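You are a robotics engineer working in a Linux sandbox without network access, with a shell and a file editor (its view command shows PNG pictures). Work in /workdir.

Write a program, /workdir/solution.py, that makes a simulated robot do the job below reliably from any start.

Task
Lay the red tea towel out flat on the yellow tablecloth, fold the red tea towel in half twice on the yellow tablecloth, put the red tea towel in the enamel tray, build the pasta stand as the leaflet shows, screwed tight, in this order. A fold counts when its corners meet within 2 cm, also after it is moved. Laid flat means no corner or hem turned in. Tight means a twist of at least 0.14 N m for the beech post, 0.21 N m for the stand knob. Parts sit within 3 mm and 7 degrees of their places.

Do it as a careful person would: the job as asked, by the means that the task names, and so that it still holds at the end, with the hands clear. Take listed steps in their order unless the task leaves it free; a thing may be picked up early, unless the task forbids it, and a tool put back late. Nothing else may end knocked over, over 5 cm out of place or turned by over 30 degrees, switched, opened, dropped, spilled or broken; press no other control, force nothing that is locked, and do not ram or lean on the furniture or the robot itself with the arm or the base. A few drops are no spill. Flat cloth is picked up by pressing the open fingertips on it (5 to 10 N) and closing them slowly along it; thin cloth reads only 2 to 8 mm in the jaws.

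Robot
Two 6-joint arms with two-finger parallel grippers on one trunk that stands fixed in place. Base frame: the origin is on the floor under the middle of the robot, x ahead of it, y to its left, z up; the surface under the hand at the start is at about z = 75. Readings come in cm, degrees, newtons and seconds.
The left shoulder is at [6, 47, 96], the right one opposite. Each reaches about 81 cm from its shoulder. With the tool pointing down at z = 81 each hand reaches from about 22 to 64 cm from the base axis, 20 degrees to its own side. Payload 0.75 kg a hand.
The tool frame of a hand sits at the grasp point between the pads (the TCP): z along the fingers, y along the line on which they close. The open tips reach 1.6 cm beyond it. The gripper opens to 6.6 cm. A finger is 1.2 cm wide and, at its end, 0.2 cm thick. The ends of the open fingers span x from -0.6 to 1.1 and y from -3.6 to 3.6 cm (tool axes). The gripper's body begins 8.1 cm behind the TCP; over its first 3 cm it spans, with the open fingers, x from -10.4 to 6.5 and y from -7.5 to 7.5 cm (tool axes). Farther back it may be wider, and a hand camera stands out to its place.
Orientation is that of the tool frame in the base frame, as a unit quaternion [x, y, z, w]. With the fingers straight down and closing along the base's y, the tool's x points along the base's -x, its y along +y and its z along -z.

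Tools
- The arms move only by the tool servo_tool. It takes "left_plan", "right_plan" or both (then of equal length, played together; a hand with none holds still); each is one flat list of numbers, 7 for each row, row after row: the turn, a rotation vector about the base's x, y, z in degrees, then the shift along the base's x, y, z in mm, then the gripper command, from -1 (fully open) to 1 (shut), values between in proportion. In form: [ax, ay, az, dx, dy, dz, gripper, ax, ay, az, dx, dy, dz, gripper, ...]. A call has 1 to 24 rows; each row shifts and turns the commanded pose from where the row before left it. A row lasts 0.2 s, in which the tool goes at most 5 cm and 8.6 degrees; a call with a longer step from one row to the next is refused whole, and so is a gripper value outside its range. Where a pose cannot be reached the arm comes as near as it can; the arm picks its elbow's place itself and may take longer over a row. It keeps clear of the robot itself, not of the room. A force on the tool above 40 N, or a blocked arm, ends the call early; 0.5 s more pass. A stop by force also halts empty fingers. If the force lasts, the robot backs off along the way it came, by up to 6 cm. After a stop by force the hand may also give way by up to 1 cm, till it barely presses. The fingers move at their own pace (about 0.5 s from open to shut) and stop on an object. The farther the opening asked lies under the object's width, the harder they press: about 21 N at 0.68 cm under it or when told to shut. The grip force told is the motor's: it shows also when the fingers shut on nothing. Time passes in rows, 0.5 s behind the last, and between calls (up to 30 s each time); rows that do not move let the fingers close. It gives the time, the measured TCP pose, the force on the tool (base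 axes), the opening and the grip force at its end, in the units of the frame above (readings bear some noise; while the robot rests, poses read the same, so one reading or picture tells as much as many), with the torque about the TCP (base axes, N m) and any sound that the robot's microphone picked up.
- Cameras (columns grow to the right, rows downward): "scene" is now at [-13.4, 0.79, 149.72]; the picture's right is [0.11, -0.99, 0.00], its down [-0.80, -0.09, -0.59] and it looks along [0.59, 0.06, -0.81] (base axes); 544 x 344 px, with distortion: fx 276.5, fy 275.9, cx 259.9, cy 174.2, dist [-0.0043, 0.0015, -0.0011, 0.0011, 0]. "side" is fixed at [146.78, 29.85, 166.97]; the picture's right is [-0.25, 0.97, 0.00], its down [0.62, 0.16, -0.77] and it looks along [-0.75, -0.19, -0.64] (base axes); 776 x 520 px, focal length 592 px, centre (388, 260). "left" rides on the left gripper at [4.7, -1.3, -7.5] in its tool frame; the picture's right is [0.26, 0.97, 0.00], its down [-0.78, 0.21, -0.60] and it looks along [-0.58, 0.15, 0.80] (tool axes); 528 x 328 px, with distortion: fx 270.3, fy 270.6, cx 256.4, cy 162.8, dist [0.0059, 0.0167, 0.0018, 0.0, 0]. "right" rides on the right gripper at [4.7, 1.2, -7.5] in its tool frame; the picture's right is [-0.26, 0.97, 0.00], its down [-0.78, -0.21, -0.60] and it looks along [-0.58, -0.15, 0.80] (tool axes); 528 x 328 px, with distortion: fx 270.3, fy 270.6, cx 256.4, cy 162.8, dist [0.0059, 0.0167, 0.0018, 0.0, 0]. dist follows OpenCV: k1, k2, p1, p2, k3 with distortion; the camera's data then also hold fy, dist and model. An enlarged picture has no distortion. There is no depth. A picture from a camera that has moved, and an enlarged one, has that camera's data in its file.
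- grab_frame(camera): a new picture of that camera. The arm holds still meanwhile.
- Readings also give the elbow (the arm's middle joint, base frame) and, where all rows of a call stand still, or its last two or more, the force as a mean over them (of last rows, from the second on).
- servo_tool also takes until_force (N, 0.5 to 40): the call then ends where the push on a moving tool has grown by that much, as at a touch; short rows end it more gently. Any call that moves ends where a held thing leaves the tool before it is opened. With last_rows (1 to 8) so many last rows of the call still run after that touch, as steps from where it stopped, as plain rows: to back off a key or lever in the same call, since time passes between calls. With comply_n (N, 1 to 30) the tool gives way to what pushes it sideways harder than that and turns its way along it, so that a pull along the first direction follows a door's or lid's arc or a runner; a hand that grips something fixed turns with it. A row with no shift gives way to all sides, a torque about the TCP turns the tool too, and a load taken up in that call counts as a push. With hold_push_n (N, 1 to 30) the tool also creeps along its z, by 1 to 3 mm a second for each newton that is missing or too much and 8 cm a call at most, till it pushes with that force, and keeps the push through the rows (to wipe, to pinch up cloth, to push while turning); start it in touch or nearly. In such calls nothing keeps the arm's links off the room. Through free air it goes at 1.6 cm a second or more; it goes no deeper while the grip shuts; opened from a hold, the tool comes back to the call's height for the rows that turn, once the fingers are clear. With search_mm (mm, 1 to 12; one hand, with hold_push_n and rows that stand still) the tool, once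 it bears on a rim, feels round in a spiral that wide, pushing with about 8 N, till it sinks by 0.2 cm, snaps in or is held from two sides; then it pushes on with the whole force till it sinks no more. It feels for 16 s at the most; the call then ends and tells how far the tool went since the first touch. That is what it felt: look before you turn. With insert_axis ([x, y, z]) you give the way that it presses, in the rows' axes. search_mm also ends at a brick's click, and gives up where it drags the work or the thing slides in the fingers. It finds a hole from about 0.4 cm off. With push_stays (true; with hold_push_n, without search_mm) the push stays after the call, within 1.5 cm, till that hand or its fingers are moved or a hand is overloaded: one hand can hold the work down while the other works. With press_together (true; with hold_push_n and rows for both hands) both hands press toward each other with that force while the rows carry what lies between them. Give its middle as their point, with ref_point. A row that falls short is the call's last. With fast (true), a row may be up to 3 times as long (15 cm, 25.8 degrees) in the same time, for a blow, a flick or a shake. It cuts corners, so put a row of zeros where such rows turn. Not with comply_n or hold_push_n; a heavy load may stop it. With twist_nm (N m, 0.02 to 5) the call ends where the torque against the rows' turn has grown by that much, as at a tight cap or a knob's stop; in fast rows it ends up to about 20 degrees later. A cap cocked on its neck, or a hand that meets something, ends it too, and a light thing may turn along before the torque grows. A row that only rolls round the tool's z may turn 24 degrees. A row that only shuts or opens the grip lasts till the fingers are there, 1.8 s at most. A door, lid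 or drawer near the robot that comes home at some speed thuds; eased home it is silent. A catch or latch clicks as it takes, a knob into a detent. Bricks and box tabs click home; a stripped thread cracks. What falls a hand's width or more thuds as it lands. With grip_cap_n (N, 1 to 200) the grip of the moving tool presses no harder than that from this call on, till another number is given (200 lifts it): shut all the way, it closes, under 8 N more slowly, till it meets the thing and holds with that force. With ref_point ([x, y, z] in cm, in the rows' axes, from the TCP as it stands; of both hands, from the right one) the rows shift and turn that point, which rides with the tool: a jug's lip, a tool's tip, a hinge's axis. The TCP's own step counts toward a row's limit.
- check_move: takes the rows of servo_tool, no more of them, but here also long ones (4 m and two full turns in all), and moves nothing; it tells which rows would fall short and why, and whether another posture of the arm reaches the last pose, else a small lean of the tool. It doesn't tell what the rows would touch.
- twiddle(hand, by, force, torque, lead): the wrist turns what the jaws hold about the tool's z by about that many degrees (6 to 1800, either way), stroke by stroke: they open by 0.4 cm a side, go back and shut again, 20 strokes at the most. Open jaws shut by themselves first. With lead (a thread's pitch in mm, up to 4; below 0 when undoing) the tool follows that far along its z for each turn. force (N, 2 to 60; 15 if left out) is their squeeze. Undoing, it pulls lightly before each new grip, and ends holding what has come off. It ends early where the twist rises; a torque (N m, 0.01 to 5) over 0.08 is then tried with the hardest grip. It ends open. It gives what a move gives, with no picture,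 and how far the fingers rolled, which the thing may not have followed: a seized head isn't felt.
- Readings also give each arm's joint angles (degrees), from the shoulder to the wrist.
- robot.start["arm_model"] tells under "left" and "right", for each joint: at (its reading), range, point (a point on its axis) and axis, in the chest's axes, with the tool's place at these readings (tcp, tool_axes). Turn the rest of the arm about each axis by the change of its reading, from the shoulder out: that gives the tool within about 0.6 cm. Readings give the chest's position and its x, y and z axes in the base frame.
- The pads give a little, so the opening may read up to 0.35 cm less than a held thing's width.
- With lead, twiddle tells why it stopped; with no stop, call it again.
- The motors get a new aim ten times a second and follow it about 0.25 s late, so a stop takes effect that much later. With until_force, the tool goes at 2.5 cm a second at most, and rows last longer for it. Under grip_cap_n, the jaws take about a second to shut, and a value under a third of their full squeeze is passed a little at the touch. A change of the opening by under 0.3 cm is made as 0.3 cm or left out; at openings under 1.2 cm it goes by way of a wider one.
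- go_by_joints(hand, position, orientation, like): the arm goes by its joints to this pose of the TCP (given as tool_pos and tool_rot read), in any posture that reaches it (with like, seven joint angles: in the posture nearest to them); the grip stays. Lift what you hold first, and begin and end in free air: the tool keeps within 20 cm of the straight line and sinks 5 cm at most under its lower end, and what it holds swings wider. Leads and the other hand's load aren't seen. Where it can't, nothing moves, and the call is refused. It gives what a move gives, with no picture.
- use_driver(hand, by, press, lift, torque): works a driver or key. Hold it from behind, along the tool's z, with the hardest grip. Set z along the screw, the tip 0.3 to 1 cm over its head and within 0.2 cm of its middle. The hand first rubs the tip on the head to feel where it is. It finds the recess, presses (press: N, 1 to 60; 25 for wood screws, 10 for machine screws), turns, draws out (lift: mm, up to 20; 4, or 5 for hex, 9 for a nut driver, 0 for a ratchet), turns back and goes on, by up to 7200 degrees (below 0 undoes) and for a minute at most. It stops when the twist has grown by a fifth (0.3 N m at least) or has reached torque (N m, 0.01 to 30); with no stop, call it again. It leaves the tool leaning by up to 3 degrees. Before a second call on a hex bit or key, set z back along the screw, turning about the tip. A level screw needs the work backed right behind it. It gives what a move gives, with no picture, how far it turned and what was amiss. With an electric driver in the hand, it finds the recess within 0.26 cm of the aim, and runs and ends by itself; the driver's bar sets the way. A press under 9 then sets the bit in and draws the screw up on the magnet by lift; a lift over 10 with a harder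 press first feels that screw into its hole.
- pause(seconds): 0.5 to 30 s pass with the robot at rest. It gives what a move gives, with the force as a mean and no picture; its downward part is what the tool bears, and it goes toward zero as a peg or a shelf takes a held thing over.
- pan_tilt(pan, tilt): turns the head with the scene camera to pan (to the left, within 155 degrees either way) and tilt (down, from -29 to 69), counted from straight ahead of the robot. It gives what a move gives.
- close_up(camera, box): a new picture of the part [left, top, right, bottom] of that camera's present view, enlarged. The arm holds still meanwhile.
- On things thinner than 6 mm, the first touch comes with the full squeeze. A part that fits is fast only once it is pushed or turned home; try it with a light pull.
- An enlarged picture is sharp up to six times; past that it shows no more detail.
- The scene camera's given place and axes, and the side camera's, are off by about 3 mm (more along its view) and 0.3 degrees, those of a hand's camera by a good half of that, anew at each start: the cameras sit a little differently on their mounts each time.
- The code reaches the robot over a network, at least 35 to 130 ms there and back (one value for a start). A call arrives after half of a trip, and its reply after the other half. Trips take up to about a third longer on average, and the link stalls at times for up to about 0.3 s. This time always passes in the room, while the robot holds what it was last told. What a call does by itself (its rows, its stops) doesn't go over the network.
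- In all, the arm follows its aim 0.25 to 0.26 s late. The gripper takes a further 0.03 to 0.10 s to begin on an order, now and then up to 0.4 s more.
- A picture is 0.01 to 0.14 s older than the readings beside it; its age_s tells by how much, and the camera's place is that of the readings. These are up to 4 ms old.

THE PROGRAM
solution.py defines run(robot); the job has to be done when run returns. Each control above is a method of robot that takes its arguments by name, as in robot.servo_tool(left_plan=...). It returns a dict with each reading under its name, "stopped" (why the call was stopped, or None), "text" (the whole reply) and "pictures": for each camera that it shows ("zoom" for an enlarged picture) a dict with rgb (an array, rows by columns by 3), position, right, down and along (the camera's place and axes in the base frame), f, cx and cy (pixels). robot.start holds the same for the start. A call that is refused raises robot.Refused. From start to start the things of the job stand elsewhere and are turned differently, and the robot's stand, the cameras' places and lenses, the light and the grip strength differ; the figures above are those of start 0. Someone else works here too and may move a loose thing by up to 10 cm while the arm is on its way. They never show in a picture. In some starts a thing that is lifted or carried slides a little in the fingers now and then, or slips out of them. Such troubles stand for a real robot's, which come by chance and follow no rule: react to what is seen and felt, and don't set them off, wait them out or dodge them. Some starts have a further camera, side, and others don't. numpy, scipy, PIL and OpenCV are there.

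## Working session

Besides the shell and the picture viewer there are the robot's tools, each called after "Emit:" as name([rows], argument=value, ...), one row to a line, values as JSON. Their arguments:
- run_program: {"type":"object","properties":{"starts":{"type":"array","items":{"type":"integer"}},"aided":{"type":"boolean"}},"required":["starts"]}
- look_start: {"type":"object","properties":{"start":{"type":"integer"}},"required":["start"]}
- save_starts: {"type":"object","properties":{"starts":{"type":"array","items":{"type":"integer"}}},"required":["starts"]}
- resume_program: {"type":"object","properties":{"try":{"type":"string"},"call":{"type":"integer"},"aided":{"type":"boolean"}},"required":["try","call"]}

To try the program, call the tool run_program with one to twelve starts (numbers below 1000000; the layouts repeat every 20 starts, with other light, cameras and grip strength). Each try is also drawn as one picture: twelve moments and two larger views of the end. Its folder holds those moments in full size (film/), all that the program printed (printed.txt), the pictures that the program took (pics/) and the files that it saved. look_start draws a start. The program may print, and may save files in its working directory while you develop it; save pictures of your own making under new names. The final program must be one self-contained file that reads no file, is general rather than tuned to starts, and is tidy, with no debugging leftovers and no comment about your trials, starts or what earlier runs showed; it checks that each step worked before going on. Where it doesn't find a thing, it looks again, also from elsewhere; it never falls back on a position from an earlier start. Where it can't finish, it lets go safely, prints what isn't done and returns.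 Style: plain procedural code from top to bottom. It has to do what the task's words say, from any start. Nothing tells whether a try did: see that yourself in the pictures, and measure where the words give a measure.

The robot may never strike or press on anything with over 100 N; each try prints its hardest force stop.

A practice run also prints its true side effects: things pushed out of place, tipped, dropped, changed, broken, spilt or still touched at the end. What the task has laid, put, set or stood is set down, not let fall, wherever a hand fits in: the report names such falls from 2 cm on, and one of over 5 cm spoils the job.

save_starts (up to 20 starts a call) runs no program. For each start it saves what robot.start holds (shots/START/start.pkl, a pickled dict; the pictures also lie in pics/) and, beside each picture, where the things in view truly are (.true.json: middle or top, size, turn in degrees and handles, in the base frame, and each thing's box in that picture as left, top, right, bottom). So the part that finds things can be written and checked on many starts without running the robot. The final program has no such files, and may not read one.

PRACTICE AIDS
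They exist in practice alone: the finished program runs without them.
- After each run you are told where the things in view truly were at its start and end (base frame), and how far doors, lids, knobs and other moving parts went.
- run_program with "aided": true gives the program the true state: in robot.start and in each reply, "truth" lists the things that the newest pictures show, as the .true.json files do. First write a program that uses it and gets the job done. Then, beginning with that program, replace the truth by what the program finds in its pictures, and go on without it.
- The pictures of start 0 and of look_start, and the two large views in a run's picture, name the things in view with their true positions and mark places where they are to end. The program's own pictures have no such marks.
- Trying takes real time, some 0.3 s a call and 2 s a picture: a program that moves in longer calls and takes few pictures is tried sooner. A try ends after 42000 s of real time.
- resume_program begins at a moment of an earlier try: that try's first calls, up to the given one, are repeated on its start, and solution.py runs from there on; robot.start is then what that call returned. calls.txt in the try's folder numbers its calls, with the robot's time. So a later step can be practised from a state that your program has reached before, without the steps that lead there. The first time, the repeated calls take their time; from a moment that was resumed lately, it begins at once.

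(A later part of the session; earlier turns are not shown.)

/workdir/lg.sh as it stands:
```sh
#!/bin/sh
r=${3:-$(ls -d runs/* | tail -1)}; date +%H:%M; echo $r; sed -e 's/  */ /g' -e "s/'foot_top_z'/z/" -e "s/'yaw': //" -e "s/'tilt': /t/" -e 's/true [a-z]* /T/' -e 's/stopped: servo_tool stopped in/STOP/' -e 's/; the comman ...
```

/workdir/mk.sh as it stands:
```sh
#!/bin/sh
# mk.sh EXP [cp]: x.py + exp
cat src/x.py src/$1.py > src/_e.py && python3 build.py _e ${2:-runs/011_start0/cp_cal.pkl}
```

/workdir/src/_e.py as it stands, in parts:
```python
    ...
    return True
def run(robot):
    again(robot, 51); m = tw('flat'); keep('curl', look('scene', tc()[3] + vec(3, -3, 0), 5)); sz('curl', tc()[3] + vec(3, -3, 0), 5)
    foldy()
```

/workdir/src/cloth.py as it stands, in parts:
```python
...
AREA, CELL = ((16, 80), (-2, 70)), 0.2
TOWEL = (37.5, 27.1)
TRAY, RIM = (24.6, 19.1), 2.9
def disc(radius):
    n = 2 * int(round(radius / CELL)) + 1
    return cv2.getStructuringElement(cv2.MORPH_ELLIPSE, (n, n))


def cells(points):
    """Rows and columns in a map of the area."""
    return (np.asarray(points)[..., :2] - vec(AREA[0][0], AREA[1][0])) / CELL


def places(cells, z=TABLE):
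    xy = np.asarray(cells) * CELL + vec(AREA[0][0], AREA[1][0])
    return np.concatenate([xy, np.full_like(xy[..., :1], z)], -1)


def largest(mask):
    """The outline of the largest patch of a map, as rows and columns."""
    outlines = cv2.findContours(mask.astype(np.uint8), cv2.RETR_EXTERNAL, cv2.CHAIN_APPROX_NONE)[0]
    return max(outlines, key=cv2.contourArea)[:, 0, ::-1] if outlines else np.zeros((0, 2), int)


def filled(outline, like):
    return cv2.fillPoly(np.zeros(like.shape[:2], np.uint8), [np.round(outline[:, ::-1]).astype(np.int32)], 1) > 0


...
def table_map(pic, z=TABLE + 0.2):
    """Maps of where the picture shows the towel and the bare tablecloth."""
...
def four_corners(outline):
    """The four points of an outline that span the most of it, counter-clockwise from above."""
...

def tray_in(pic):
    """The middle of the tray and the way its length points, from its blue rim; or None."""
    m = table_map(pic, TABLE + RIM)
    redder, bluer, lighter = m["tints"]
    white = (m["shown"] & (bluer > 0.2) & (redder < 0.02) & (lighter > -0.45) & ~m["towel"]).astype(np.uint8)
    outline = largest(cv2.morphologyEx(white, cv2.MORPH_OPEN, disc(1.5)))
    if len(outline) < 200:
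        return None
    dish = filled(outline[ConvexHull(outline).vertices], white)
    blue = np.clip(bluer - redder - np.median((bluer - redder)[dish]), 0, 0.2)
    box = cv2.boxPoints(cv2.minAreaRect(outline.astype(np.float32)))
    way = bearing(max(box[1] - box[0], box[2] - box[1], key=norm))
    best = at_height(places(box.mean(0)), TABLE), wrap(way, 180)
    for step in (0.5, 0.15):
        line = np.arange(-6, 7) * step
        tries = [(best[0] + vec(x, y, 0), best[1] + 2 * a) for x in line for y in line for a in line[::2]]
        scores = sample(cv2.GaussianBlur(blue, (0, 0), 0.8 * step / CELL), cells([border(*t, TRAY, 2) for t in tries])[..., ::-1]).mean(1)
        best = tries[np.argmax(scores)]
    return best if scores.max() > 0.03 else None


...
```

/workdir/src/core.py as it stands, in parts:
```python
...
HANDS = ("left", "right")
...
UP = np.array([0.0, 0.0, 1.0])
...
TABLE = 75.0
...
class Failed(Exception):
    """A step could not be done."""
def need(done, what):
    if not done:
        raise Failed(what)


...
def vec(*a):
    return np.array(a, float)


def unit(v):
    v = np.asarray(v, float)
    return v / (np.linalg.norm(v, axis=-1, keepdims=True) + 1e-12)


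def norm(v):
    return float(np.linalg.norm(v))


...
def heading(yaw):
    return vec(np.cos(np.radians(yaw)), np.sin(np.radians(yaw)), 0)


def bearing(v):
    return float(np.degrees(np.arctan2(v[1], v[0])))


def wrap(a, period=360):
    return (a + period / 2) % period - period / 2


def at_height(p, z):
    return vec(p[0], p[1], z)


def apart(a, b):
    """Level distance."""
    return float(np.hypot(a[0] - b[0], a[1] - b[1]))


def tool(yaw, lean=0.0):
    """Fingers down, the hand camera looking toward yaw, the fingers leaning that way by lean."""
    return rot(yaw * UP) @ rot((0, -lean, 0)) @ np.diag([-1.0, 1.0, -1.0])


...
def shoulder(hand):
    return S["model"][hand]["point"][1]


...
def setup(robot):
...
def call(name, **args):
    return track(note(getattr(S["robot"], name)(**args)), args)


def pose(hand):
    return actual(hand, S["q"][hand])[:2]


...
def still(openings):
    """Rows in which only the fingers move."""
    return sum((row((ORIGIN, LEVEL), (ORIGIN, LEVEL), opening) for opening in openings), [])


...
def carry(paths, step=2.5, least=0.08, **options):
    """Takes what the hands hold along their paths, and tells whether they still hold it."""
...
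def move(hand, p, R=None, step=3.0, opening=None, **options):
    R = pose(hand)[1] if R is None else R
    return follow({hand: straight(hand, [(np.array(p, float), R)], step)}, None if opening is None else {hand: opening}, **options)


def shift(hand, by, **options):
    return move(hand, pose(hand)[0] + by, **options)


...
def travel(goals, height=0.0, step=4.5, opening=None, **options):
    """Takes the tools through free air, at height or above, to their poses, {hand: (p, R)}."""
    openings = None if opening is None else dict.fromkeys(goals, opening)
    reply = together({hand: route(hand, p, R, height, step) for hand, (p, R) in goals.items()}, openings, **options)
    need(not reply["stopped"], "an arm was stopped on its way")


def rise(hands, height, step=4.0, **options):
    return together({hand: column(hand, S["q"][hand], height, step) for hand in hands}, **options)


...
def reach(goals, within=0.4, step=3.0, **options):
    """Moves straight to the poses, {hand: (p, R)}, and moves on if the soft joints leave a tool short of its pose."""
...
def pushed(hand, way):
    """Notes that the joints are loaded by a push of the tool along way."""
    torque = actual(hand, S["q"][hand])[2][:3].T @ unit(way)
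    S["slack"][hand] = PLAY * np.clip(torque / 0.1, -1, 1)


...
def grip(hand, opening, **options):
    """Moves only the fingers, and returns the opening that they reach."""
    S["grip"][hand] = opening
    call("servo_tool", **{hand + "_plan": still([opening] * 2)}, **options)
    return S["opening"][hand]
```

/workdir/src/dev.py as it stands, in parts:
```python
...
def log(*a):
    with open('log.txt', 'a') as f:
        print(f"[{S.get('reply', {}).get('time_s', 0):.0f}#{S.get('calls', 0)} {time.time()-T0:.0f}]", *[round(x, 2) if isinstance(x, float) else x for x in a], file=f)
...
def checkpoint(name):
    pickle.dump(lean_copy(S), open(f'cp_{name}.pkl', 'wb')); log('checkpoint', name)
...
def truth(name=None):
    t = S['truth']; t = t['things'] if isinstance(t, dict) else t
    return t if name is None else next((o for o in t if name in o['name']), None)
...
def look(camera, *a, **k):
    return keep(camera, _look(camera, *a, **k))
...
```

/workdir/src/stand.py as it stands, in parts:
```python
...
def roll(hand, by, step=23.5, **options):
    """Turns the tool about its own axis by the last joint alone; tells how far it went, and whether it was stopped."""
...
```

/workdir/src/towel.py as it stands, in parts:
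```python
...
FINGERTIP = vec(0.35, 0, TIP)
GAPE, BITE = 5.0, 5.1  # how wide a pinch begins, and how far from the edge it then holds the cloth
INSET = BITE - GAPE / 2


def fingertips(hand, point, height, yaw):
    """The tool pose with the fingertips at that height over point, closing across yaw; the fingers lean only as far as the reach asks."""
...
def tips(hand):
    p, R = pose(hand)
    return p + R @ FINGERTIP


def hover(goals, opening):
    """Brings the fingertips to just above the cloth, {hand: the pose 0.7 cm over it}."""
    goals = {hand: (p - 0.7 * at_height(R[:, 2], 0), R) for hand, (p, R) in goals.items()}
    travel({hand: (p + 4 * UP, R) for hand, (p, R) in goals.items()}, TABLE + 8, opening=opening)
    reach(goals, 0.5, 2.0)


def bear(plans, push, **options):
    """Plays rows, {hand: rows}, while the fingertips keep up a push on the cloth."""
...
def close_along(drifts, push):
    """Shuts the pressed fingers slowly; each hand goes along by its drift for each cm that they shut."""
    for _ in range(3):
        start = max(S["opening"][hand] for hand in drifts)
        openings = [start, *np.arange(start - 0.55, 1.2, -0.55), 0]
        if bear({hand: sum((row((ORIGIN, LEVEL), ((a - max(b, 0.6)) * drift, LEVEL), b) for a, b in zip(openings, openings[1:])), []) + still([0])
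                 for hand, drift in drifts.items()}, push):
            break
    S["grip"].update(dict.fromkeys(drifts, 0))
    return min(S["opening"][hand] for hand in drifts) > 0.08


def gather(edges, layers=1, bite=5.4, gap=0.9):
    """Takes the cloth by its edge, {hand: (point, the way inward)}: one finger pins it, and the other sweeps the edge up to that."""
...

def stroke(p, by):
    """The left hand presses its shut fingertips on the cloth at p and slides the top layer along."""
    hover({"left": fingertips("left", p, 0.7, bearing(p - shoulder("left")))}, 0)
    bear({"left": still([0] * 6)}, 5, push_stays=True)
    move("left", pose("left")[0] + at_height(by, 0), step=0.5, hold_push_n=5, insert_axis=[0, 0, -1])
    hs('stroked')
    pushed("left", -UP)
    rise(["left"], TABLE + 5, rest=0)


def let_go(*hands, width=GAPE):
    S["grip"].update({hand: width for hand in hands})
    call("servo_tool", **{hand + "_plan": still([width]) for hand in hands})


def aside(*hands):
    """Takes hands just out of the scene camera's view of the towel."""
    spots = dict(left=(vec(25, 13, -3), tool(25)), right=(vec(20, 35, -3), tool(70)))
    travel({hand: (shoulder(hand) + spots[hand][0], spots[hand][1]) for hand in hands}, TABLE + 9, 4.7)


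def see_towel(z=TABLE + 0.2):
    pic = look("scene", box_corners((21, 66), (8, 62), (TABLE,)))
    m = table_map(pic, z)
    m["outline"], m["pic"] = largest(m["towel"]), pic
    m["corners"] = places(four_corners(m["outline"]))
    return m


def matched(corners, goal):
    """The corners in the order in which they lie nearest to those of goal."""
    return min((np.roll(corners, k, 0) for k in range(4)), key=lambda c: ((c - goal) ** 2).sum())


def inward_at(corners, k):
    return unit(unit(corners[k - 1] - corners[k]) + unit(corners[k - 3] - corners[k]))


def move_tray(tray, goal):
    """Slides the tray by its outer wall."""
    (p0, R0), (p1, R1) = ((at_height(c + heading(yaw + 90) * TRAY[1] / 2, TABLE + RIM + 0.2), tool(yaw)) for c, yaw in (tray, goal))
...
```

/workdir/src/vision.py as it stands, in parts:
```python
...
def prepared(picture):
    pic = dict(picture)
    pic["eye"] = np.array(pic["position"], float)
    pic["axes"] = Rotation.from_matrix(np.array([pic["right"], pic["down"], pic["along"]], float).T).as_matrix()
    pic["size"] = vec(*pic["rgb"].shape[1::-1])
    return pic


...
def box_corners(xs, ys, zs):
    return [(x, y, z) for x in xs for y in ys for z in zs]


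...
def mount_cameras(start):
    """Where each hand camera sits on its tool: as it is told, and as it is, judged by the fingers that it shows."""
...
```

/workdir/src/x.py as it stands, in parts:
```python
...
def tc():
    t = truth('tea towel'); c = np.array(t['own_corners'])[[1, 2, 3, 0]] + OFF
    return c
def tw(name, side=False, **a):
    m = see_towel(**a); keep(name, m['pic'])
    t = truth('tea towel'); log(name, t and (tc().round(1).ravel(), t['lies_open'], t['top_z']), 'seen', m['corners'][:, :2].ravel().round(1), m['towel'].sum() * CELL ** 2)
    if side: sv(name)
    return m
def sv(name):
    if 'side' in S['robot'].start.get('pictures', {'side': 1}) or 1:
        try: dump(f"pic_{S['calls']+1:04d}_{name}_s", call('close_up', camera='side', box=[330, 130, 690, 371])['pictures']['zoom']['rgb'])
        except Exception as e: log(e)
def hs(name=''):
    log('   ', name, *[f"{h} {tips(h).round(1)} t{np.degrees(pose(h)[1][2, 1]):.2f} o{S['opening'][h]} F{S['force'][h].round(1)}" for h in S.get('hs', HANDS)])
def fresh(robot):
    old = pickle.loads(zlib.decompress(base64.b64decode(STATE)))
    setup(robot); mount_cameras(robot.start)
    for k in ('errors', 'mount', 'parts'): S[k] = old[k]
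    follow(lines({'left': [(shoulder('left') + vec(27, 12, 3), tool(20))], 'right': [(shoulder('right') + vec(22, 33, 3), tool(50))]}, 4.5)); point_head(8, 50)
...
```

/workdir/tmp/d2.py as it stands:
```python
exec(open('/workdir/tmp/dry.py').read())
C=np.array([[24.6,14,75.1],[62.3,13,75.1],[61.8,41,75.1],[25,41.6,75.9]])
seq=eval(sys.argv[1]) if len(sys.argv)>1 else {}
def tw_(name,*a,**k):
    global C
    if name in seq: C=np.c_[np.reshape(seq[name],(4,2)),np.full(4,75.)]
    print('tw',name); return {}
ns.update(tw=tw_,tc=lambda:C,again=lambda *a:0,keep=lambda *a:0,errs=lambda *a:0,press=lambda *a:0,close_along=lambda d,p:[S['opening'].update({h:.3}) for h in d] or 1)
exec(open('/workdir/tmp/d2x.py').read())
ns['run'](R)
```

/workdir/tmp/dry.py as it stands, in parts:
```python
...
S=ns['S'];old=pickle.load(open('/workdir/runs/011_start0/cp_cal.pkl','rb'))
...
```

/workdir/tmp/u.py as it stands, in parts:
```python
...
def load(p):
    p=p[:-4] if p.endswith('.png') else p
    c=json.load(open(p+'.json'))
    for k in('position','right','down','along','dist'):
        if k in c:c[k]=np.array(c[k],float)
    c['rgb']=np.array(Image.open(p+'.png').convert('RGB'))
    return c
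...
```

```bash
cd /workdir && cp src/towel.py tmp/towel_old.py && python3 - <<'E'
s=open('src/cloth.py').read()
s=s.replace('TOWEL = (37.5, 27.1)','TOWEL = (37.7, 27.7)')
s=s.replace('''def tray_in(pic):''','''def corner_at(outline, guess, a, b):
    """The corner near guess whose edges leave it along a and b, and how much of its tip is missing; or None."""
    near = outline[np.linalg.norm(outline - guess, axis=1) < 10]
    if len(near) < 30:
        return None
    tip, sides = near[np.argmin(near @ (a + b))], []
    for along, inward in ((a, b), (b, a)):
        far, off = (outline - tip) @ along, (outline - tip) @ inward
        on = (far > 2.5) & (far < 7.5) & (abs(off) < 2.4)
        if on.sum() < 12:
            return None
        slope, first = np.polyfit(far[on], off[on], 1)
        sides.append((tip + first * inward, along + slope * inward))
    (p, u), (q, v) = sides
    corner = p + u * np.linalg.lstsq(np.c_[u, -v], q - p, rcond=None)[0][0]
    return corner, np.linalg.norm(near - corner, axis=1).min()


def sharp_corners(outline, corners):
    """The corners of a four-sided outline more exactly, and the most that is missing of their tips."""
    found = [corner_at(outline, corners[k], unit(corners[k - 1] - corners[k]), unit(corners[k - 3] - corners[k])) or (corners[k], 9.0) for k in range(4)]
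    return np.array([p if cut < 2 else corner for (p, cut), corner in zip(found, corners)]), max(cut for _, cut in found)


def free_area(m):
    """Where the table begins along x, and where the board with the stand's parts ends along y."""
    _, bluer, lighter = m["tints"]
    seen = m["shown"] & ~(cv2.dilate(m["towel"].astype(np.uint8), disc(1.0)) > 0)
    found = []
    for axis, tint, box in ((0, lighter, ((17, 8), (30, 60))), (1, lighter / 3 - bluer, ((30, -1), (56, 20)))):
        (top, left), (bottom, right) = cells(box).astype(int)
        steps = np.ma.masked_array(cv2.Sobel(cv2.GaussianBlur(tint, (0, 0), 1.5), -1, axis, 1 - axis), ~seen)[top:bottom, left:right]
        found.append(box[0][axis] + CELL * np.argmax(steps.filled(0).mean(1 - axis)) + 0.3)
    return found


def tray_in(pic):''')
open('src/cloth.py','w').write(s)
E
cat > tmp/st2.py <<'E'
import sys,pickle,glob,json,numpy as np,cv2
np.set_printoptions(precision=1,suppress=True,linewidth=220)
ns={};exec(''.join(open(f'/workdir/src/{n}.py').read() for n in ('core','vision','parts','cloth')),ns);globals().update(ns)
for k in range(10):
    st=pickle.load(open(f'/workdir/shots/{k}/start.pkl','rb'))
    class R: start=st
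    setup(R);mount_cameras(st);p=prepared(st['pictures']['scene'])
    print(k,np.array(free_area(table_map(p,75))),end=' ')
print()
for a in '013:153_start 013:315_end 014:65_nl 016:91_flat 020:45_laid 021:51_laid 022:40_laid 022:50_flat 051:52_flat 023:78_fold1 022:72_fold1 025:fold1 028:fold1 037:133_fold2'.split():
    r,n=a.split(':');p=pickle.load(open(sorted(glob.glob(f'/workdir/runs/{r}*/pic_*{n}.pkl'))[-1],'rb'))
    m=table_map(p);o=largest(m['towel']);c=places(four_corners(o));c=min((np.roll(c,k,0) for k in range(4)),key=lambda c:c[0,0]+c[0,1]);o=places(o)
    c2,cut=sharp_corners(o,c)
    print(a,np.array(free_area(m)),c2[:,:2].ravel(),'cuts',np.array([(corner_at(o,c[k],unit(c[k-1]-c[k]),unit(c[k-3]-c[k])) or (0,9))[1] for k in range(4)]),'sides',np.linalg.norm(c2-np.roll(c2,-1,0),axis=1),round(m['towel'].sum()*.04))
E
python3 tmp/st2.py
```

```text
0 [22.5 11.5] 1 [22.5 11.3] 2 [22.1 11.7] 3 [21.7 11.1] 4 [21.9 11.1] 5 [22.7 10.9] 6 [22.7  6.1] 7 [22.1 10.5] 8 [22.1 11.1] 9 [21.9 10.9] 
013:153_start [22.3 11.3] [23.8 12.3 60.3 12.5 58.4 39.2 23.6 36.2] cuts [0.1 0.1 2.1 0.2] sides [36.5 26.8 34.9 24. ] 971
013:315_end [22.3 11.7] [29.5 16.5 64.8 18.1 63.7 44.4 26.3 44.6] cuts [0.3 0.1 0.7 1. ] sides [35.3 26.4 37.4 28.3] 1003
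014:65_nl [22.3 11.7] [25.7 21.  63.  14.2 61.8 41.8 25.  40.2] cuts [0.3 0.4 1.9 0.2] sides [38.  27.6 36.9 19.3] 820
016:91_flat [22.3 11.7] [27.9 17.6 64.4 17.7 63.8 38.8 31.2 40.2] cuts [0.1 0.4 2.1 0.6] sides [36.5 21.1 32.6 22.8] 840
020:45_laid [22.3 11.7] [21.6 13.9 58.9 10.9 59.9 38.  23.7 40.5] cuts [0.2 0.3 0.1 0.1] sides [37.4 27.1 36.2 26.7] 1003
021:51_laid [22.3 11.5] [22.6 14.7 58.4 13.9 56.9 37.4 24.7 41.3] cuts [0.1 0.3 0.1 0.2] sides [35.8 23.6 32.5 26.7] 890
022:40_laid [22.3 11.7] [23.8 14.2 60.7 13.4 59.8 41.2 24.2 40.3] cuts [0.2 0.1 0.  0.1] sides [36.9 27.8 35.7 26.1] 1002
022:50_flat [22.3 11.7] [24.3 14.  61.7 12.9 60.9 40.9 25.  40.5] cuts [0.2 0.2 0.1 0.1] sides [37.4 28.  35.9 26.5] 1010
051:52_flat [22.3 11.7] [24.3 14.  61.7 12.9 60.9 40.9 25.  40.5] cuts [0.4 0.1 0.2 0.1] sides [37.5 28.  35.9 26.5] 1009
023:78_fold1 [22.3 11.7] [27.6 13.7 45.1 12.2 47.6 41.3 29.4 41.4] cuts [0.3 0.4 0.2 0. ] sides [17.6 29.2 18.2 27.8] 528
022:72_fold1 [22.3 11.7] [30.3 12.9 47.4 13.7 45.8 42.  30.3 41.6] cuts [0.3 0.5 0.4 0.4] sides [17.1 28.3 15.5 28.7] 472
025:fold1 [22.3 11.7] [23.4 14.2 50.8 14.4 50.6 31.9 23.3 31.8] cuts [0.2 0.3 0.2 1.3] sides [27.4 17.5 27.2 17.6] 490
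028:fold1 [22.1 11.7] [22.9 12.8 50.5 13.2 51.  30.9 23.1 30.2] cuts [0.3 0.2 0.2 0.3] sides [27.6 17.7 27.9 17.4] 512
037:133_fold2 [22.3 11.7] [30.7 12.3 44.  14.  41.4 32.5 27.8 30.8] cuts [0.3 0.4 0.3 2.7] sides [13.4 18.7 13.7 18.8] 280
```

```bash
cd /workdir && sed -i 's/on = (far > 2.5) \& (far < 7.5) \& (abs(off) < 2.4)/on = (far > 3) \& (far < 8) \& (abs(off) < 3)/' src/cloth.py && python3 - <<'E'
s=open('src/towel.py').read()
head=s[:s.index('def stroke(')]
head=head.replace('''GAPE, BITE = 5.0, 5.1  # how wide a pinch begins, and how far from the edge it then holds the cloth
INSET = BITE - GAPE / 2
''','''LOOP = 4.7  # how much cloth a pinch takes up
SQUEEZE = 8  # N; a harder grip snags the cloth
''')
head=head.replace('''for hand, drift in drifts.items()}, push):''','''for hand, drift in drifts.items()}, push, grip_cap_n=SQUEEZE):''')
body='''def stroke(p, by):
    """The left hand presses its shut fingertips on the towel at p and slides it along."""
    hover({"left": fingertips("left", p, 0.7, bearing(p - shoulder("left")))}, 0)
    bear({"left": still([0] * 5)}, 4, push_stays=True)
    for _ in range(2):
        rest = at_height(p + by - tips("left"), 0)
        if norm(rest) > 0.7:
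            move("left", pose("left")[0] + rest, step=0.9, hold_push_n=4, insert_axis=[0, 0, -1])
            pushed("left", -UP)
    hs('stroked')
    rise(["left"], TABLE + 5, rest=0)


def let_go(*hands, width=5.0):
    S["grip"].update(dict.fromkeys(hands, width))
    call("servo_tool", **{hand + "_plan": still([width]) for hand in hands}, grip_cap_n=200)


def aside(*hands):
    """Takes hands just out of the scene camera's view of the towel."""
    spots = dict(left=(vec(25, 13, -3), tool(25)), right=(vec(20, 35, -3), tool(70)))
    travel({hand: (shoulder(hand) + spots[hand][0], spots[hand][1]) for hand in hands}, TABLE + 9, 4.7)


def see_table():
    return look("scene", box_corners((20, 68), (4, 62), (TABLE,)))


def see_towel(z=TABLE + 0.2):
    """The towel's outline, its corners counter-clockwise from the near right one, and the most that is missing of their tips."""
    outline = largest(table_map(see_table(), z)["towel"])
    need(len(outline) > 100, "the towel is not to be seen")
    corners = places(four_corners(outline))
    corners = np.roll(corners, -np.argmin(corners[:, 0] + corners[:, 1]), 0)
    tw('seen', corners)
    return places(outline), *sharp_corners(places(outline), corners)


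def sides_of(corners):
    return np.linalg.norm(np.roll(corners, -1, 0) - corners, axis=1)


def area_in(outline):
    return cv2.contourArea(outline[:, :2].astype(np.float32))


def move_tray(tray, goal):
    """Slides the tray by its outer wall."""
    (p0, R0), (p1, R1) = ((at_height(c + heading(yaw + 90) * TRAY[1] / 2, TABLE + RIM + 0.2), tool(yaw)) for c, yaw in (tray, goal))
    travel({"left": (p0 + 4 * UP, R0)}, TABLE + 10, opening=4)
    reach({"left": (p0, R0)}, step=1.5)
    grip("left", 0)
    reach({"left": (p1 + 0.2 * UP, R1)}, step=1.2)
    let_go("left")


def both(steps, step=2.5, **options):
    """Both hands carry the towel; each step gives the right fingertips' place and height, and the way from there to the left ones."""
    paths = {hand: [fingertips(hand, p + way * (hand == "left"), height, bearing(way) + S["twist"][hand]) for p, height, way in steps] for hand in HANDS}
    need(carry(paths, step, **options), "the towel slipped from a hand")


def take_edge(right, left, layers=1):
    """Both hands gather the edge, each given as (point, the way inward), and lift it; returns the right fingertips' place and the way to the left ones."""
    need(gather(dict(right=right, left=left), layers), "a hand did not get hold of the towel")
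    hs('pinched')
    p, way = at_height(tips("right"), TABLE), at_height(tips("left") - tips("right"), 0)
    S["twist"] = {hand: wrap(bearing(pose(hand)[1][:, 1]) - 90 - bearing(way)) for hand in HANDS}
    both([(p, 2.5, way)], 1.5, rest=0)
    return p, way


def spread(most):
    """Moves the left hand away from the right one till the edge between them is taut; returns their distance."""
    for _ in range(8):
        span = apart(tips("left"), tips("right"))
        step = min(1.5, most - span)
        if step < 0.5:
            break
        shift("left", step * unit(at_height(tips("left") - tips("right"), 0)))
        hs('spread')
        if apart(tips("left"), tips("right")) < span + 0.6 * step:
            break
    return apart(tips("left"), tips("right"))


# ---------------------------------------------------------------- laying flat and folding

FLING = ((10, 1.2, 37.5), (20, 2.4, 37.5), (25, 3, 37.2), (25, 3, 34.5), (22, 3, 27), (18, 3, 20), (13, 3, 14), (9, 3, 9), (6, 2.5, 5), (4, 2.5, 3.8), (3.9, 2.5, 3.8))


def make_room():
    """Slides the tray out of the way of the flat towel."""
    pic = see_table()
    S["edge"], S["board"] = free_area(table_map(pic, TABLE))
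    S["tray"] = tray = tray_in(pic)
    log(S["edge"], S["board"], tray)
    need(tray, "the tray is not to be seen")
    clear = S["board"] + TOWEL[1] + 7 + TRAY[1] / 2
    if tray[0][1] < clear:
        move_tray(tray, (vec(tray[0][0], clear, TABLE), 0))
        aside("left")


def is_flat(outline, corners, cut):
    short = np.tile(TOWEL, 2) - sides_of(corners)
    log('flat?', short, cut, area_in(outline) / np.prod(TOWEL))
    return cut < 0.9 and short.max() < 1.6 and area_in(outline) > 0.94 * np.prod(TOWEL)


def shake_out(corners):
    """Hangs the towel by its near edge, and swings it out onto the tablecloth."""
    v = unit(corners[3] - corners[0])
    u, whole = np.cross(v, UP), sides_of(corners)[3] > TOWEL[1] - 2
    p, way = take_edge((corners[0] + 1.3 * v, u), (corners[3] - (1.3 if whole else 2.2) * v, u))
    start, level = vec(S["edge"] + 3.7, S["board"] + 1.7, TABLE), norm(way) * heading(90)
    both([(start + vec(8, 2.5, 0), 14, level), (start + vec(8, 2.5, 0), 28, level), (start, 37.5, level)], 3.5)
    way = vec(-1, norm(way) + 0.4 if whole else spread(TOWEL[1] - 2.6), 0)
    both([(start, 37.5, way)], 1.5)
    call("pause", seconds=1.0)
    hs('hang'); tw('hang', None, 1)
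    both([(start + vec(x, y, 0), height, way) for x, y, height in FLING], 14.5, fast=True)
    let_go(*HANDS)
    aside(*HANDS)


def lay_flat():
    for _ in range(8):
        outline, corners, cut = see_towel()
        u, v = unit(corners[1] - corners[0]), unit(corners[3] - corners[0])
        if is_flat(outline, corners, cut):
            return
        spot = vec(S["edge"] + 4, S["board"] + 4, TABLE)
        if apart(corners[0], shoulder("right")) > apart(spot, shoulder("right")) + 3:
            stroke(corners[0] + 2 * (u + v), spot - corners[0])
            aside("left")
        else:
            shake_out(corners)
    raise Failed("the towel does not lie flat")


def fold(right, left, ends, length, layers):
    """Folds the towel in half: hangs it by an edge whose corners are ends, lays half of it down moving on, and comes back over that half."""
    p, way = take_edge(right, left, layers)
    along, span = unit(ends[1] - ends[0]), norm(way) + 0.3
    inset, width = (p + way / 2 - ends.mean(0)) @ along, apart(*ends)
    ahead = heading(90 * (layers - 1))
    across = heading(90 * (2 - layers))
    start = vec(S["edge"] + 5, S["board"] + 2.5, TABLE) + (width / 2 + inset - span / 2) * across
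    hang, half = length - LOOP, length / 2
    both([(p + 2 * ahead, 0.4 * hang, way), (start + 4 * ahead, 0.75 * hang, span * across), (start - 1.5 * ahead, hang + 1.5, span * across)], 3)
    call("pause", seconds=0.7)
    hs('hang'); tw('hang', None, 1)
    both([(start + on * ahead, height, span * across) for on, height in ((1, hang - 0.5), (5, hang - 3), (half + 1, hang - half + 2.5), (half + 1, hang - half - 0.3))], 2)
    hs('half')
    below = free_corners(start + (span / 2 - inset) * across, across, ahead, width)
    across = unit(below[1] - below[0])
    ahead = unit(ahead - across * (ahead @ across))
    start = below.mean(0) + (inset - span / 2) * across
    short, drop = SHORT[layers], 4.5
    radii, turns = np.linspace(hang - half, np.hypot(half - short, drop), 6), np.linspace(np.pi / 2, np.arctan2(drop, half - short), 6)
    both([(start + (half - r * np.cos(a)) * ahead, r * np.sin(a), span * across) for r, a in zip(radii[1:], turns[1:])], 2)
    both([(start + short * ahead, drop, span * across)], 1)
    hs('over'); tw('over', None, 1)
    let_go(*HANDS)
    rise(HANDS, TABLE + 10, rest=0)
    aside(*HANDS)


SHORT = {1: 5.0, 2: 4.6}


def free_corners(middle, across, ahead, width):
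    """The corners of the edge that lies on the table while the hands hold up the other one."""
    outline = places(largest(table_map(see_table())["towel"]))
    found = [corner_at(outline, middle + side * width / 2 * across, -side * across, ahead) for side in (-1, 1)]
    tw('half', found, 1)
    need(all(found), "the towel's lower corners are not to be seen")
    return np.array([corner for corner, _ in found])


def fold_once():
    _, corners, _ = see_towel()
    v = unit(corners[3] - corners[0])
    u = np.cross(v, UP)
    fold((corners[0] + 1.3 * v, u), (corners[3] - 1.3 * v, u), corners[[0, 3]], TOWEL[0], 1)


def fold_again():
    _, corners, _ = see_towel()
    u = unit(corners[1] - corners[0])
    v = np.cross(UP, u)
    fold((corners[0] + 2.5 * u, heading(115)), (corners[1] - 2.5 * u, v), corners[[0, 1]], TOWEL[1], 2)
'''
open('src/towel.py','w').write(head+body)
x=open('src/x.py').read()
a,b=x.index('def tw('),x.index('def sv(')
x=x[:a]+'''def tw(name, seen=None, side=False):
    if side: sv(name)
    try:
        t = truth('tea towel'); c = tc()
        log(name, *[' '.join(f'{v:.1f}' for v in p) + ' |' for p in c], 'open', t['lies_open'], 'top', t['top_z'], '' if seen is None else 'seen ' + ' '.join('-' if p is None else '(%.1f %.1f)' % tuple((p[0] if isinstance(p, tuple) else p)[:2]) for p in seen))
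    except Exception as e: log(name, 'no truth', seen)
def errs(name, pairs=((0, 1), (3, 2), (0, 3), (1, 2), (0, 2), (1, 3))):
    t = tc(); log('   ERR', name, *[f"{a}{b}:{np.linalg.norm(t[a] - t[b]):.1f}({(t[a] - t[b])[0]:.1f},{(t[a] - t[b])[1]:.1f})" for a, b in pairs])
'''+x[b:]
x=x.replace("def sv(name):\n    if 'side' in S['robot'].start.get('pictures', {'side': 1}) or 1:","def sv(name):\n    if not S.get('noside'):")
open('src/x.py','w').write(x)
open('src/e22.py','w').write('''
def run(robot):
    fresh(robot); make_room(); checkpoint('room')
    lay_flat(); checkpoint('flat')
    fold_once(); see_towel(); errs('fold1', ((0, 1), (3, 2))); sv('fold1'); checkpoint('fold1')
''')
open('tmp/d2.py','w').write('''exec(open('/workdir/tmp/dry.py').read())
seq=eval(sys.argv[1]); n=[0]
def pts(a): return np.c_[np.reshape(a,(-1,2)),np.full(len(a)//2,75.)]
def see_():
    c=pts(seq[min(n[0],len(seq)-1)]); n[0]+=1; print('see',c[:,:2].ravel()); return np.vstack([np.linspace(a,b,40) for a,b in zip(c,np.roll(c,-1,0))]),c,0.2
def close_(d,p):
    for h in d:
        pp,RR=ns['pose'](h); ns['move'](h,pp+5.7*d[h]-0.6*ns['UP'],RR); S['opening'][h]=.3
    return True
S.update(edge=22.3,board=11.6,tray=(np.array([40,48.,75]),10))
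no=lambda *a,**k:0
ns.update(tw=no,see_towel=see_,again=no,fresh=no,keep=no,errs=no,press=no,bear=no,close_along=close_,see_table=no,free_area=lambda m:(22.3,11.6),table_map=no,tray_in=lambda p:S['tray'],
  free_corners=lambda m,a,b,w:np.array([m-w/2*a,m+w/2*a])+b)
exec(open('/workdir/tmp/d2x.py').read())
ns['run'](R)
''')
E
./mk.sh e22 && python3 tmp/d2.py "[(29,21.6,65,20,62,36,31.6,37.4),(26,14,62,19,62,34,27.6,37),(25,14,62,13.4,62,41,25,41.5)]" 2>&1 | cut -c1-150
```

```text
call 52
travel left 12 maxstep 5.0 lo [-19.   1.  89.   0.  43. -11.] hi [ 29.  14. 123.   2.  91.  29.] [38.  57.3 80.5]
move_tray left 8 maxstep 3.0 lo [-29.  20. 113.   2.  35. -31.] hi [-18.  25. 124.   2.  41. -11.] [39.7 65.4 76.7]
travel left 7 maxstep 7.0 lo [-29.  -9. 111.   2.  41. -31.] hi [-28.  25. 126.   2.  62.  -6.] [30.7 59.9 91.4]
see [29.  21.6 65.  20.  62.  36.  31.6 37.4]
travel left 13 maxstep 7.0 lo [-28.  -9. 120.   2.  42.  -6.] hi [ 43.  16. 126.   3.  62.  -2.] [31.3 23.5 79.7]
stroke left 9 maxstep 1.0 lo [ 43.  22. 115.   3.  35.  -3.] hi [ 53.  25. 122.   3.  38.   7.] [28.6 17.5 75.7]
travel left 14 maxstep 7.0 lo [-28.  -9. 113.   2.  43.  -6.] hi [ 53.  21. 126.   3.  62.   7.] [30.7 59.9 91.4]
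see [26.  14.  62.  19.  62.  34.  27.6 37. ]
travel right 15 maxstep 9.0 lo [ 54.  29.  47.   0.  53. -24.] hi [67. 57. 55. 10. 96. 54.] [28.3 14.9 79.7]
travel left 15 maxstep 9.0 lo [-28.  -9. 126.   2.  36.  -6.] hi [ 27.   4. 139.   3.  62. 110.] [29.7 34.6 79.7]
both left 14 maxstep 6.0 lo [ 21. -21.  95.   3.  33. 108.] hi [ 33.  12. 134.   3. 105. 122.] [ 26.   33.1 112.5]
both right 14 maxstep 4.0 lo [ 66.  30.  43.   1.  49. -25.] hi [ 72.  61.  49.   1.  64. -19.] [ 26.   13.3 112.5]
both left 12 maxstep 27.0 lo [  6. -27.  46.   2.  31.  97.] hi [ 23.  21. 146.   3. 112. 113.] [28.9 40.9 78.8]
both right 12 maxstep 25.0 lo [ 54.  30.  34.  -0.  10. -38.] hi [ 72.  60.  47.   1.  64. -22.] [29.9 15.8 78.8]
travel left 14 maxstep 9.0 lo [-28.  -9. 126.   2.  31.  -6.] hi [ 14.   2. 146.   3.  62. 104.] [30.7 59.9 91.4]
travel right 14 maxstep 7.0 lo [ 60.  13.  44.   1.  50. -24.] hi [ 69.  60.  99.   1.  69. -11.] [ 25.9 -12.3  91.4]
see [25.  14.  62.  13.4 62.  41.  25.  41.5]
see [25.  14.  62.  13.4 62.  41.  25.  41.5]
travel right 15 maxstep 7.0 lo [ 60.  13.  47.   1.  54. -28.] hi [ 68.  57.  99.  12.  69. -11.] [27.2 15.  79.7]
travel left 15 maxstep 8.0 lo [-28.  -9. 126.   2.  33.  -6.] hi [ 17.  -2. 148.   3.  62. 104.] [27.2 40.2 79.7]
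both left 13 maxstep 7.0 lo [ 13. -29. 107.   3.  29. 101.] hi [ 17.   7. 143.   3. 101. 105.] [ 25.8  40.4 109.5]
both right 13 maxstep 3.0 lo [ 67.  32.  45.   1.  51. -24.] hi [ 72.  61.  49.   1.  60. -19.] [ 25.8  15.  109.5]
both left 18 maxstep 3.0 lo [  8. -29.  97.   3.  64.  96.] hi [ 17.  16. 108.   3. 101. 105.] [47.2 40.4 88.9]
both right 18 maxstep 3.0 lo [ 56.  32.  43.   1.  31. -35.] hi [ 72.  56.  50.   1.  60. -19.] [47.1 15.  88.8]
both left 11 maxstep 4.0 lo [ 8.  3. 99.  3. 36. 96.] hi [ 13.  16. 136.   3.  64. 100.] [33.3 40.4 79.5]
both right 11 maxstep 4.0 lo [ 56.  54.  43.   1.  32. -35.] hi [ 66.  59.  47.   1.  49. -25.] [33.3 15.  79.5]
travel left 13 maxstep 9.0 lo [-28.  -9. 126.   2.  45.  -6.] hi [ 13.   0. 134.   3.  62. 100.] [30.7 59.9 91.4]
travel right 13 maxstep 7.0 lo [ 60.  13.  45.   1.  53. -25.] hi [ 66.  56.  99.   1.  69. -11.] [ 25.9 -12.3  91.4]
see [25.  14.  62.  13.4 62.  41.  25.  41.5]
```

Emit:
run_program(starts=[0], aided=true)

```text
start 0: the program crashed; ended at 42 s after 25 calls; force stops 0; side effects: towel tray was pushed out of place; pasta towel is still touched; picture: runs/052_start0/film.png
truly, at the start (base frame, cm): red tea towel middle [46.5, 27.4, 76.0], its own corners [[29.7, 34.5, 75.1], [28.4, 21.3, 75.1], [63.8, 21.8, 75.1], [61.5, 36.3, 75.1]], 51% lying open; yellow tablecloth top [58.6, 16.1, 75.0], turned -90.0 degrees; towel tray top [39.6, 48.6, 75.4], turned -75.0 degrees; marble foot middle [50.1, 3.1, 77.6], turned -90.0 degrees; walnut hub middle [34.6, 5.1, 77.0], turned -90.0 degrees; brass washer middle [49.1, -12.9, 76.9], turned -90.0 degrees; drying rod middle [36.1, -2.4, 77.1], turned -90.0 degrees; drying rod middle [36.1, -6.2, 77.1], turned -90.0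 degrees; drying rod middle [36.1, -10.0, 77.1], turned -90.0 degrees; drying rod middle [36.1, -13.8, 77.1], turned -90.0 degrees; drying rod middle [36.1, -17.6, 77.1], turned -90.0 degrees; drying rod middle [36.1, -21.4, 77.1], turned -90.0 degrees; drying rod middle [36.1, -25.2, 77.1], turned -90.0 degrees; drying rod middle [36.1, -29.0, 77.1], turned -90.0 degrees; beech post middle [55.6, -17.8, 77.7], turned 0.0 degrees; stand knob middle [49.1, -20.9, 77.4], turned -90.0 degrees
truly, at the end (base frame, cm): red tea towel middle [46.3, 26.5, 75.8], its own corners [[33.6, 33.2, 75.6], [27.1, 17.2, 75.1], [63.6, 21.9, 75.1], [62.6, 36.2, 75.1]], 59% lying open; yellow tablecloth top [58.6, 16.1, 75.0], turned -90.0 degrees; towel tray top [39.7, 55.2, 75.4], turned -90.0 degrees; marble foot middle [50.1, 3.1, 77.6], turned -90.0 degrees; walnut hub middle [34.6, 5.1, 77.0], turned -90.0 degrees; brass washer middle [49.1, -12.9, 76.9], turned -90.0 degrees; drying rod middle [36.1, -2.4, 77.1], turned -90.0 degrees; drying rod middle [36.1, -6.2, 77.1], turned -90.0 degrees; drying rod middle [36.1, -10.0, 77.1], turned -90.0 degrees; drying rod middle [36.1, -13.8, 77.1], turned -90.0 degrees; drying rod middle [36.1, -17.6, 77.1], turned -90.0 degrees; drying rod middle [36.1, -21.4, 77.1], turned -90.0 degrees; drying rod middle [36.1, -25.2, 77.1], turned -90.0 degrees; drying rod middle [36.1, -29.0, 77.1], turned -90.0 degrees; beech post middle [55.6, -17.8, 77.7], turned 0.0 degrees; stand knob middle [49.1, -20.9, 77.4], turned -90.0 degrees
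Traceback (most recent call last):
  File "solution.py", line 2086, in run
    lay_flat(); checkpoint('flat')
    ~~~~~~~~^^
  File "solution.py", line 1330, in lay_flat
    shake_out(corners)
    ~~~~~~~~~^^^^^^^^^
  File "solution.py", line 1307, in shake_out
    p, way = take_edge((corners[0] + 1.3 * v, u), (corners[3] - (1.3 if whole else 2.2) * v, u))
             ~~~~~~~~~^^^^^^^^^^^^^^^^^^^^^^^^^^^^^^^^^^^^^^^^^^^^^^^^^^^^^^^^^^^^^^^^^^^^^^^^^^
  File "solution.py", line 1261, in take_edge
    both([(p, 2.5, way)], 1.5, rest=0)
    ~~~~^^^^^^^^^^^^^^^^^^^^^^^^^^^^^^
  File "solution.py", line 1252, in both
    need(carry(paths, step, **options), "the towel slipped from a hand")
    ~~~~^^^^^^^^^^^^^^^^^^^^^^^^^^^^^^^^^^^^^^^^^^^^^^^^^^^^^^^^^^^^^^^^
  File "solution.py", line 31, in need
    raise Failed(what)
<run_path>.Failed: the towel slipped from a hand
```

```bash
cd /workdir && ./lg.sh ' bear' 200; ls $(ls -d runs/* | tail -1)/pic*.pkl | xargs -n1 basename | tr '\n' ' '
```

```text
13:42
runs/052_start0
4#4 22.5 11.7 (array([39.91, 48.84, 75.]), np.float64(15.524102210998535))
15#10 checkpoint room
15#11 seen 28.8 21.6 75.1 | 64.2 22.1 75.1 | 62.0 36.5 75.1 | 30.6 34.6 75.1 | open 0.52 top 78.6 seen (29.4 21.6) (65.4 20.6) (62.0 36.2) (31.6 38.0)
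15#11 flat? [2.6 12.4 6.18 10.94] 0.5 0.51
24#15 stroked left [29.1 17.6 75.] t0.23 o0.0 F[-1.8 6.2 7.5] right [27.7 -14.5 97.8] t1.10 o6.59 F[3.8 6.6 1.9]
29#18 seen 27.0 16.1 75.1 | 64.1 22.1 75.1 | 62.2 36.4 75.1 | 30.8 34.6 75.1 | open 0.63 top 78.5 seen (27.4 16.2) (65.6 20.6) (62.2 36.2) (31.6 38.4)
29#18 flat? [-0.72 11.69 6.09 5.04] 0.63 0.63
41#24 pinched left [35.2 35. 75.1] t0.29 o1.33 F[-6. 1.9 10.2] right [31.3 16.3 75.4] t-0.09 o1.84 F[-9.4 -9.3 6.6]
42#25 STOP row 3 (right hand): the held thing left the tool
  File "solution.py", line 1330, in lay_flat
    shake_out(corners)
    ~~~~~~~~~^^^^^^^^^
  File "solution.py", line 1307, in shake_out
    p, way = take_edge((corners[0] + 1.3 * v, u), (corners[3] - (1.3 if whole else 2.2) * v, u))
pic_0004_scene.pkl pic_0011_scene.pkl pic_0018_scene.pkl 
```

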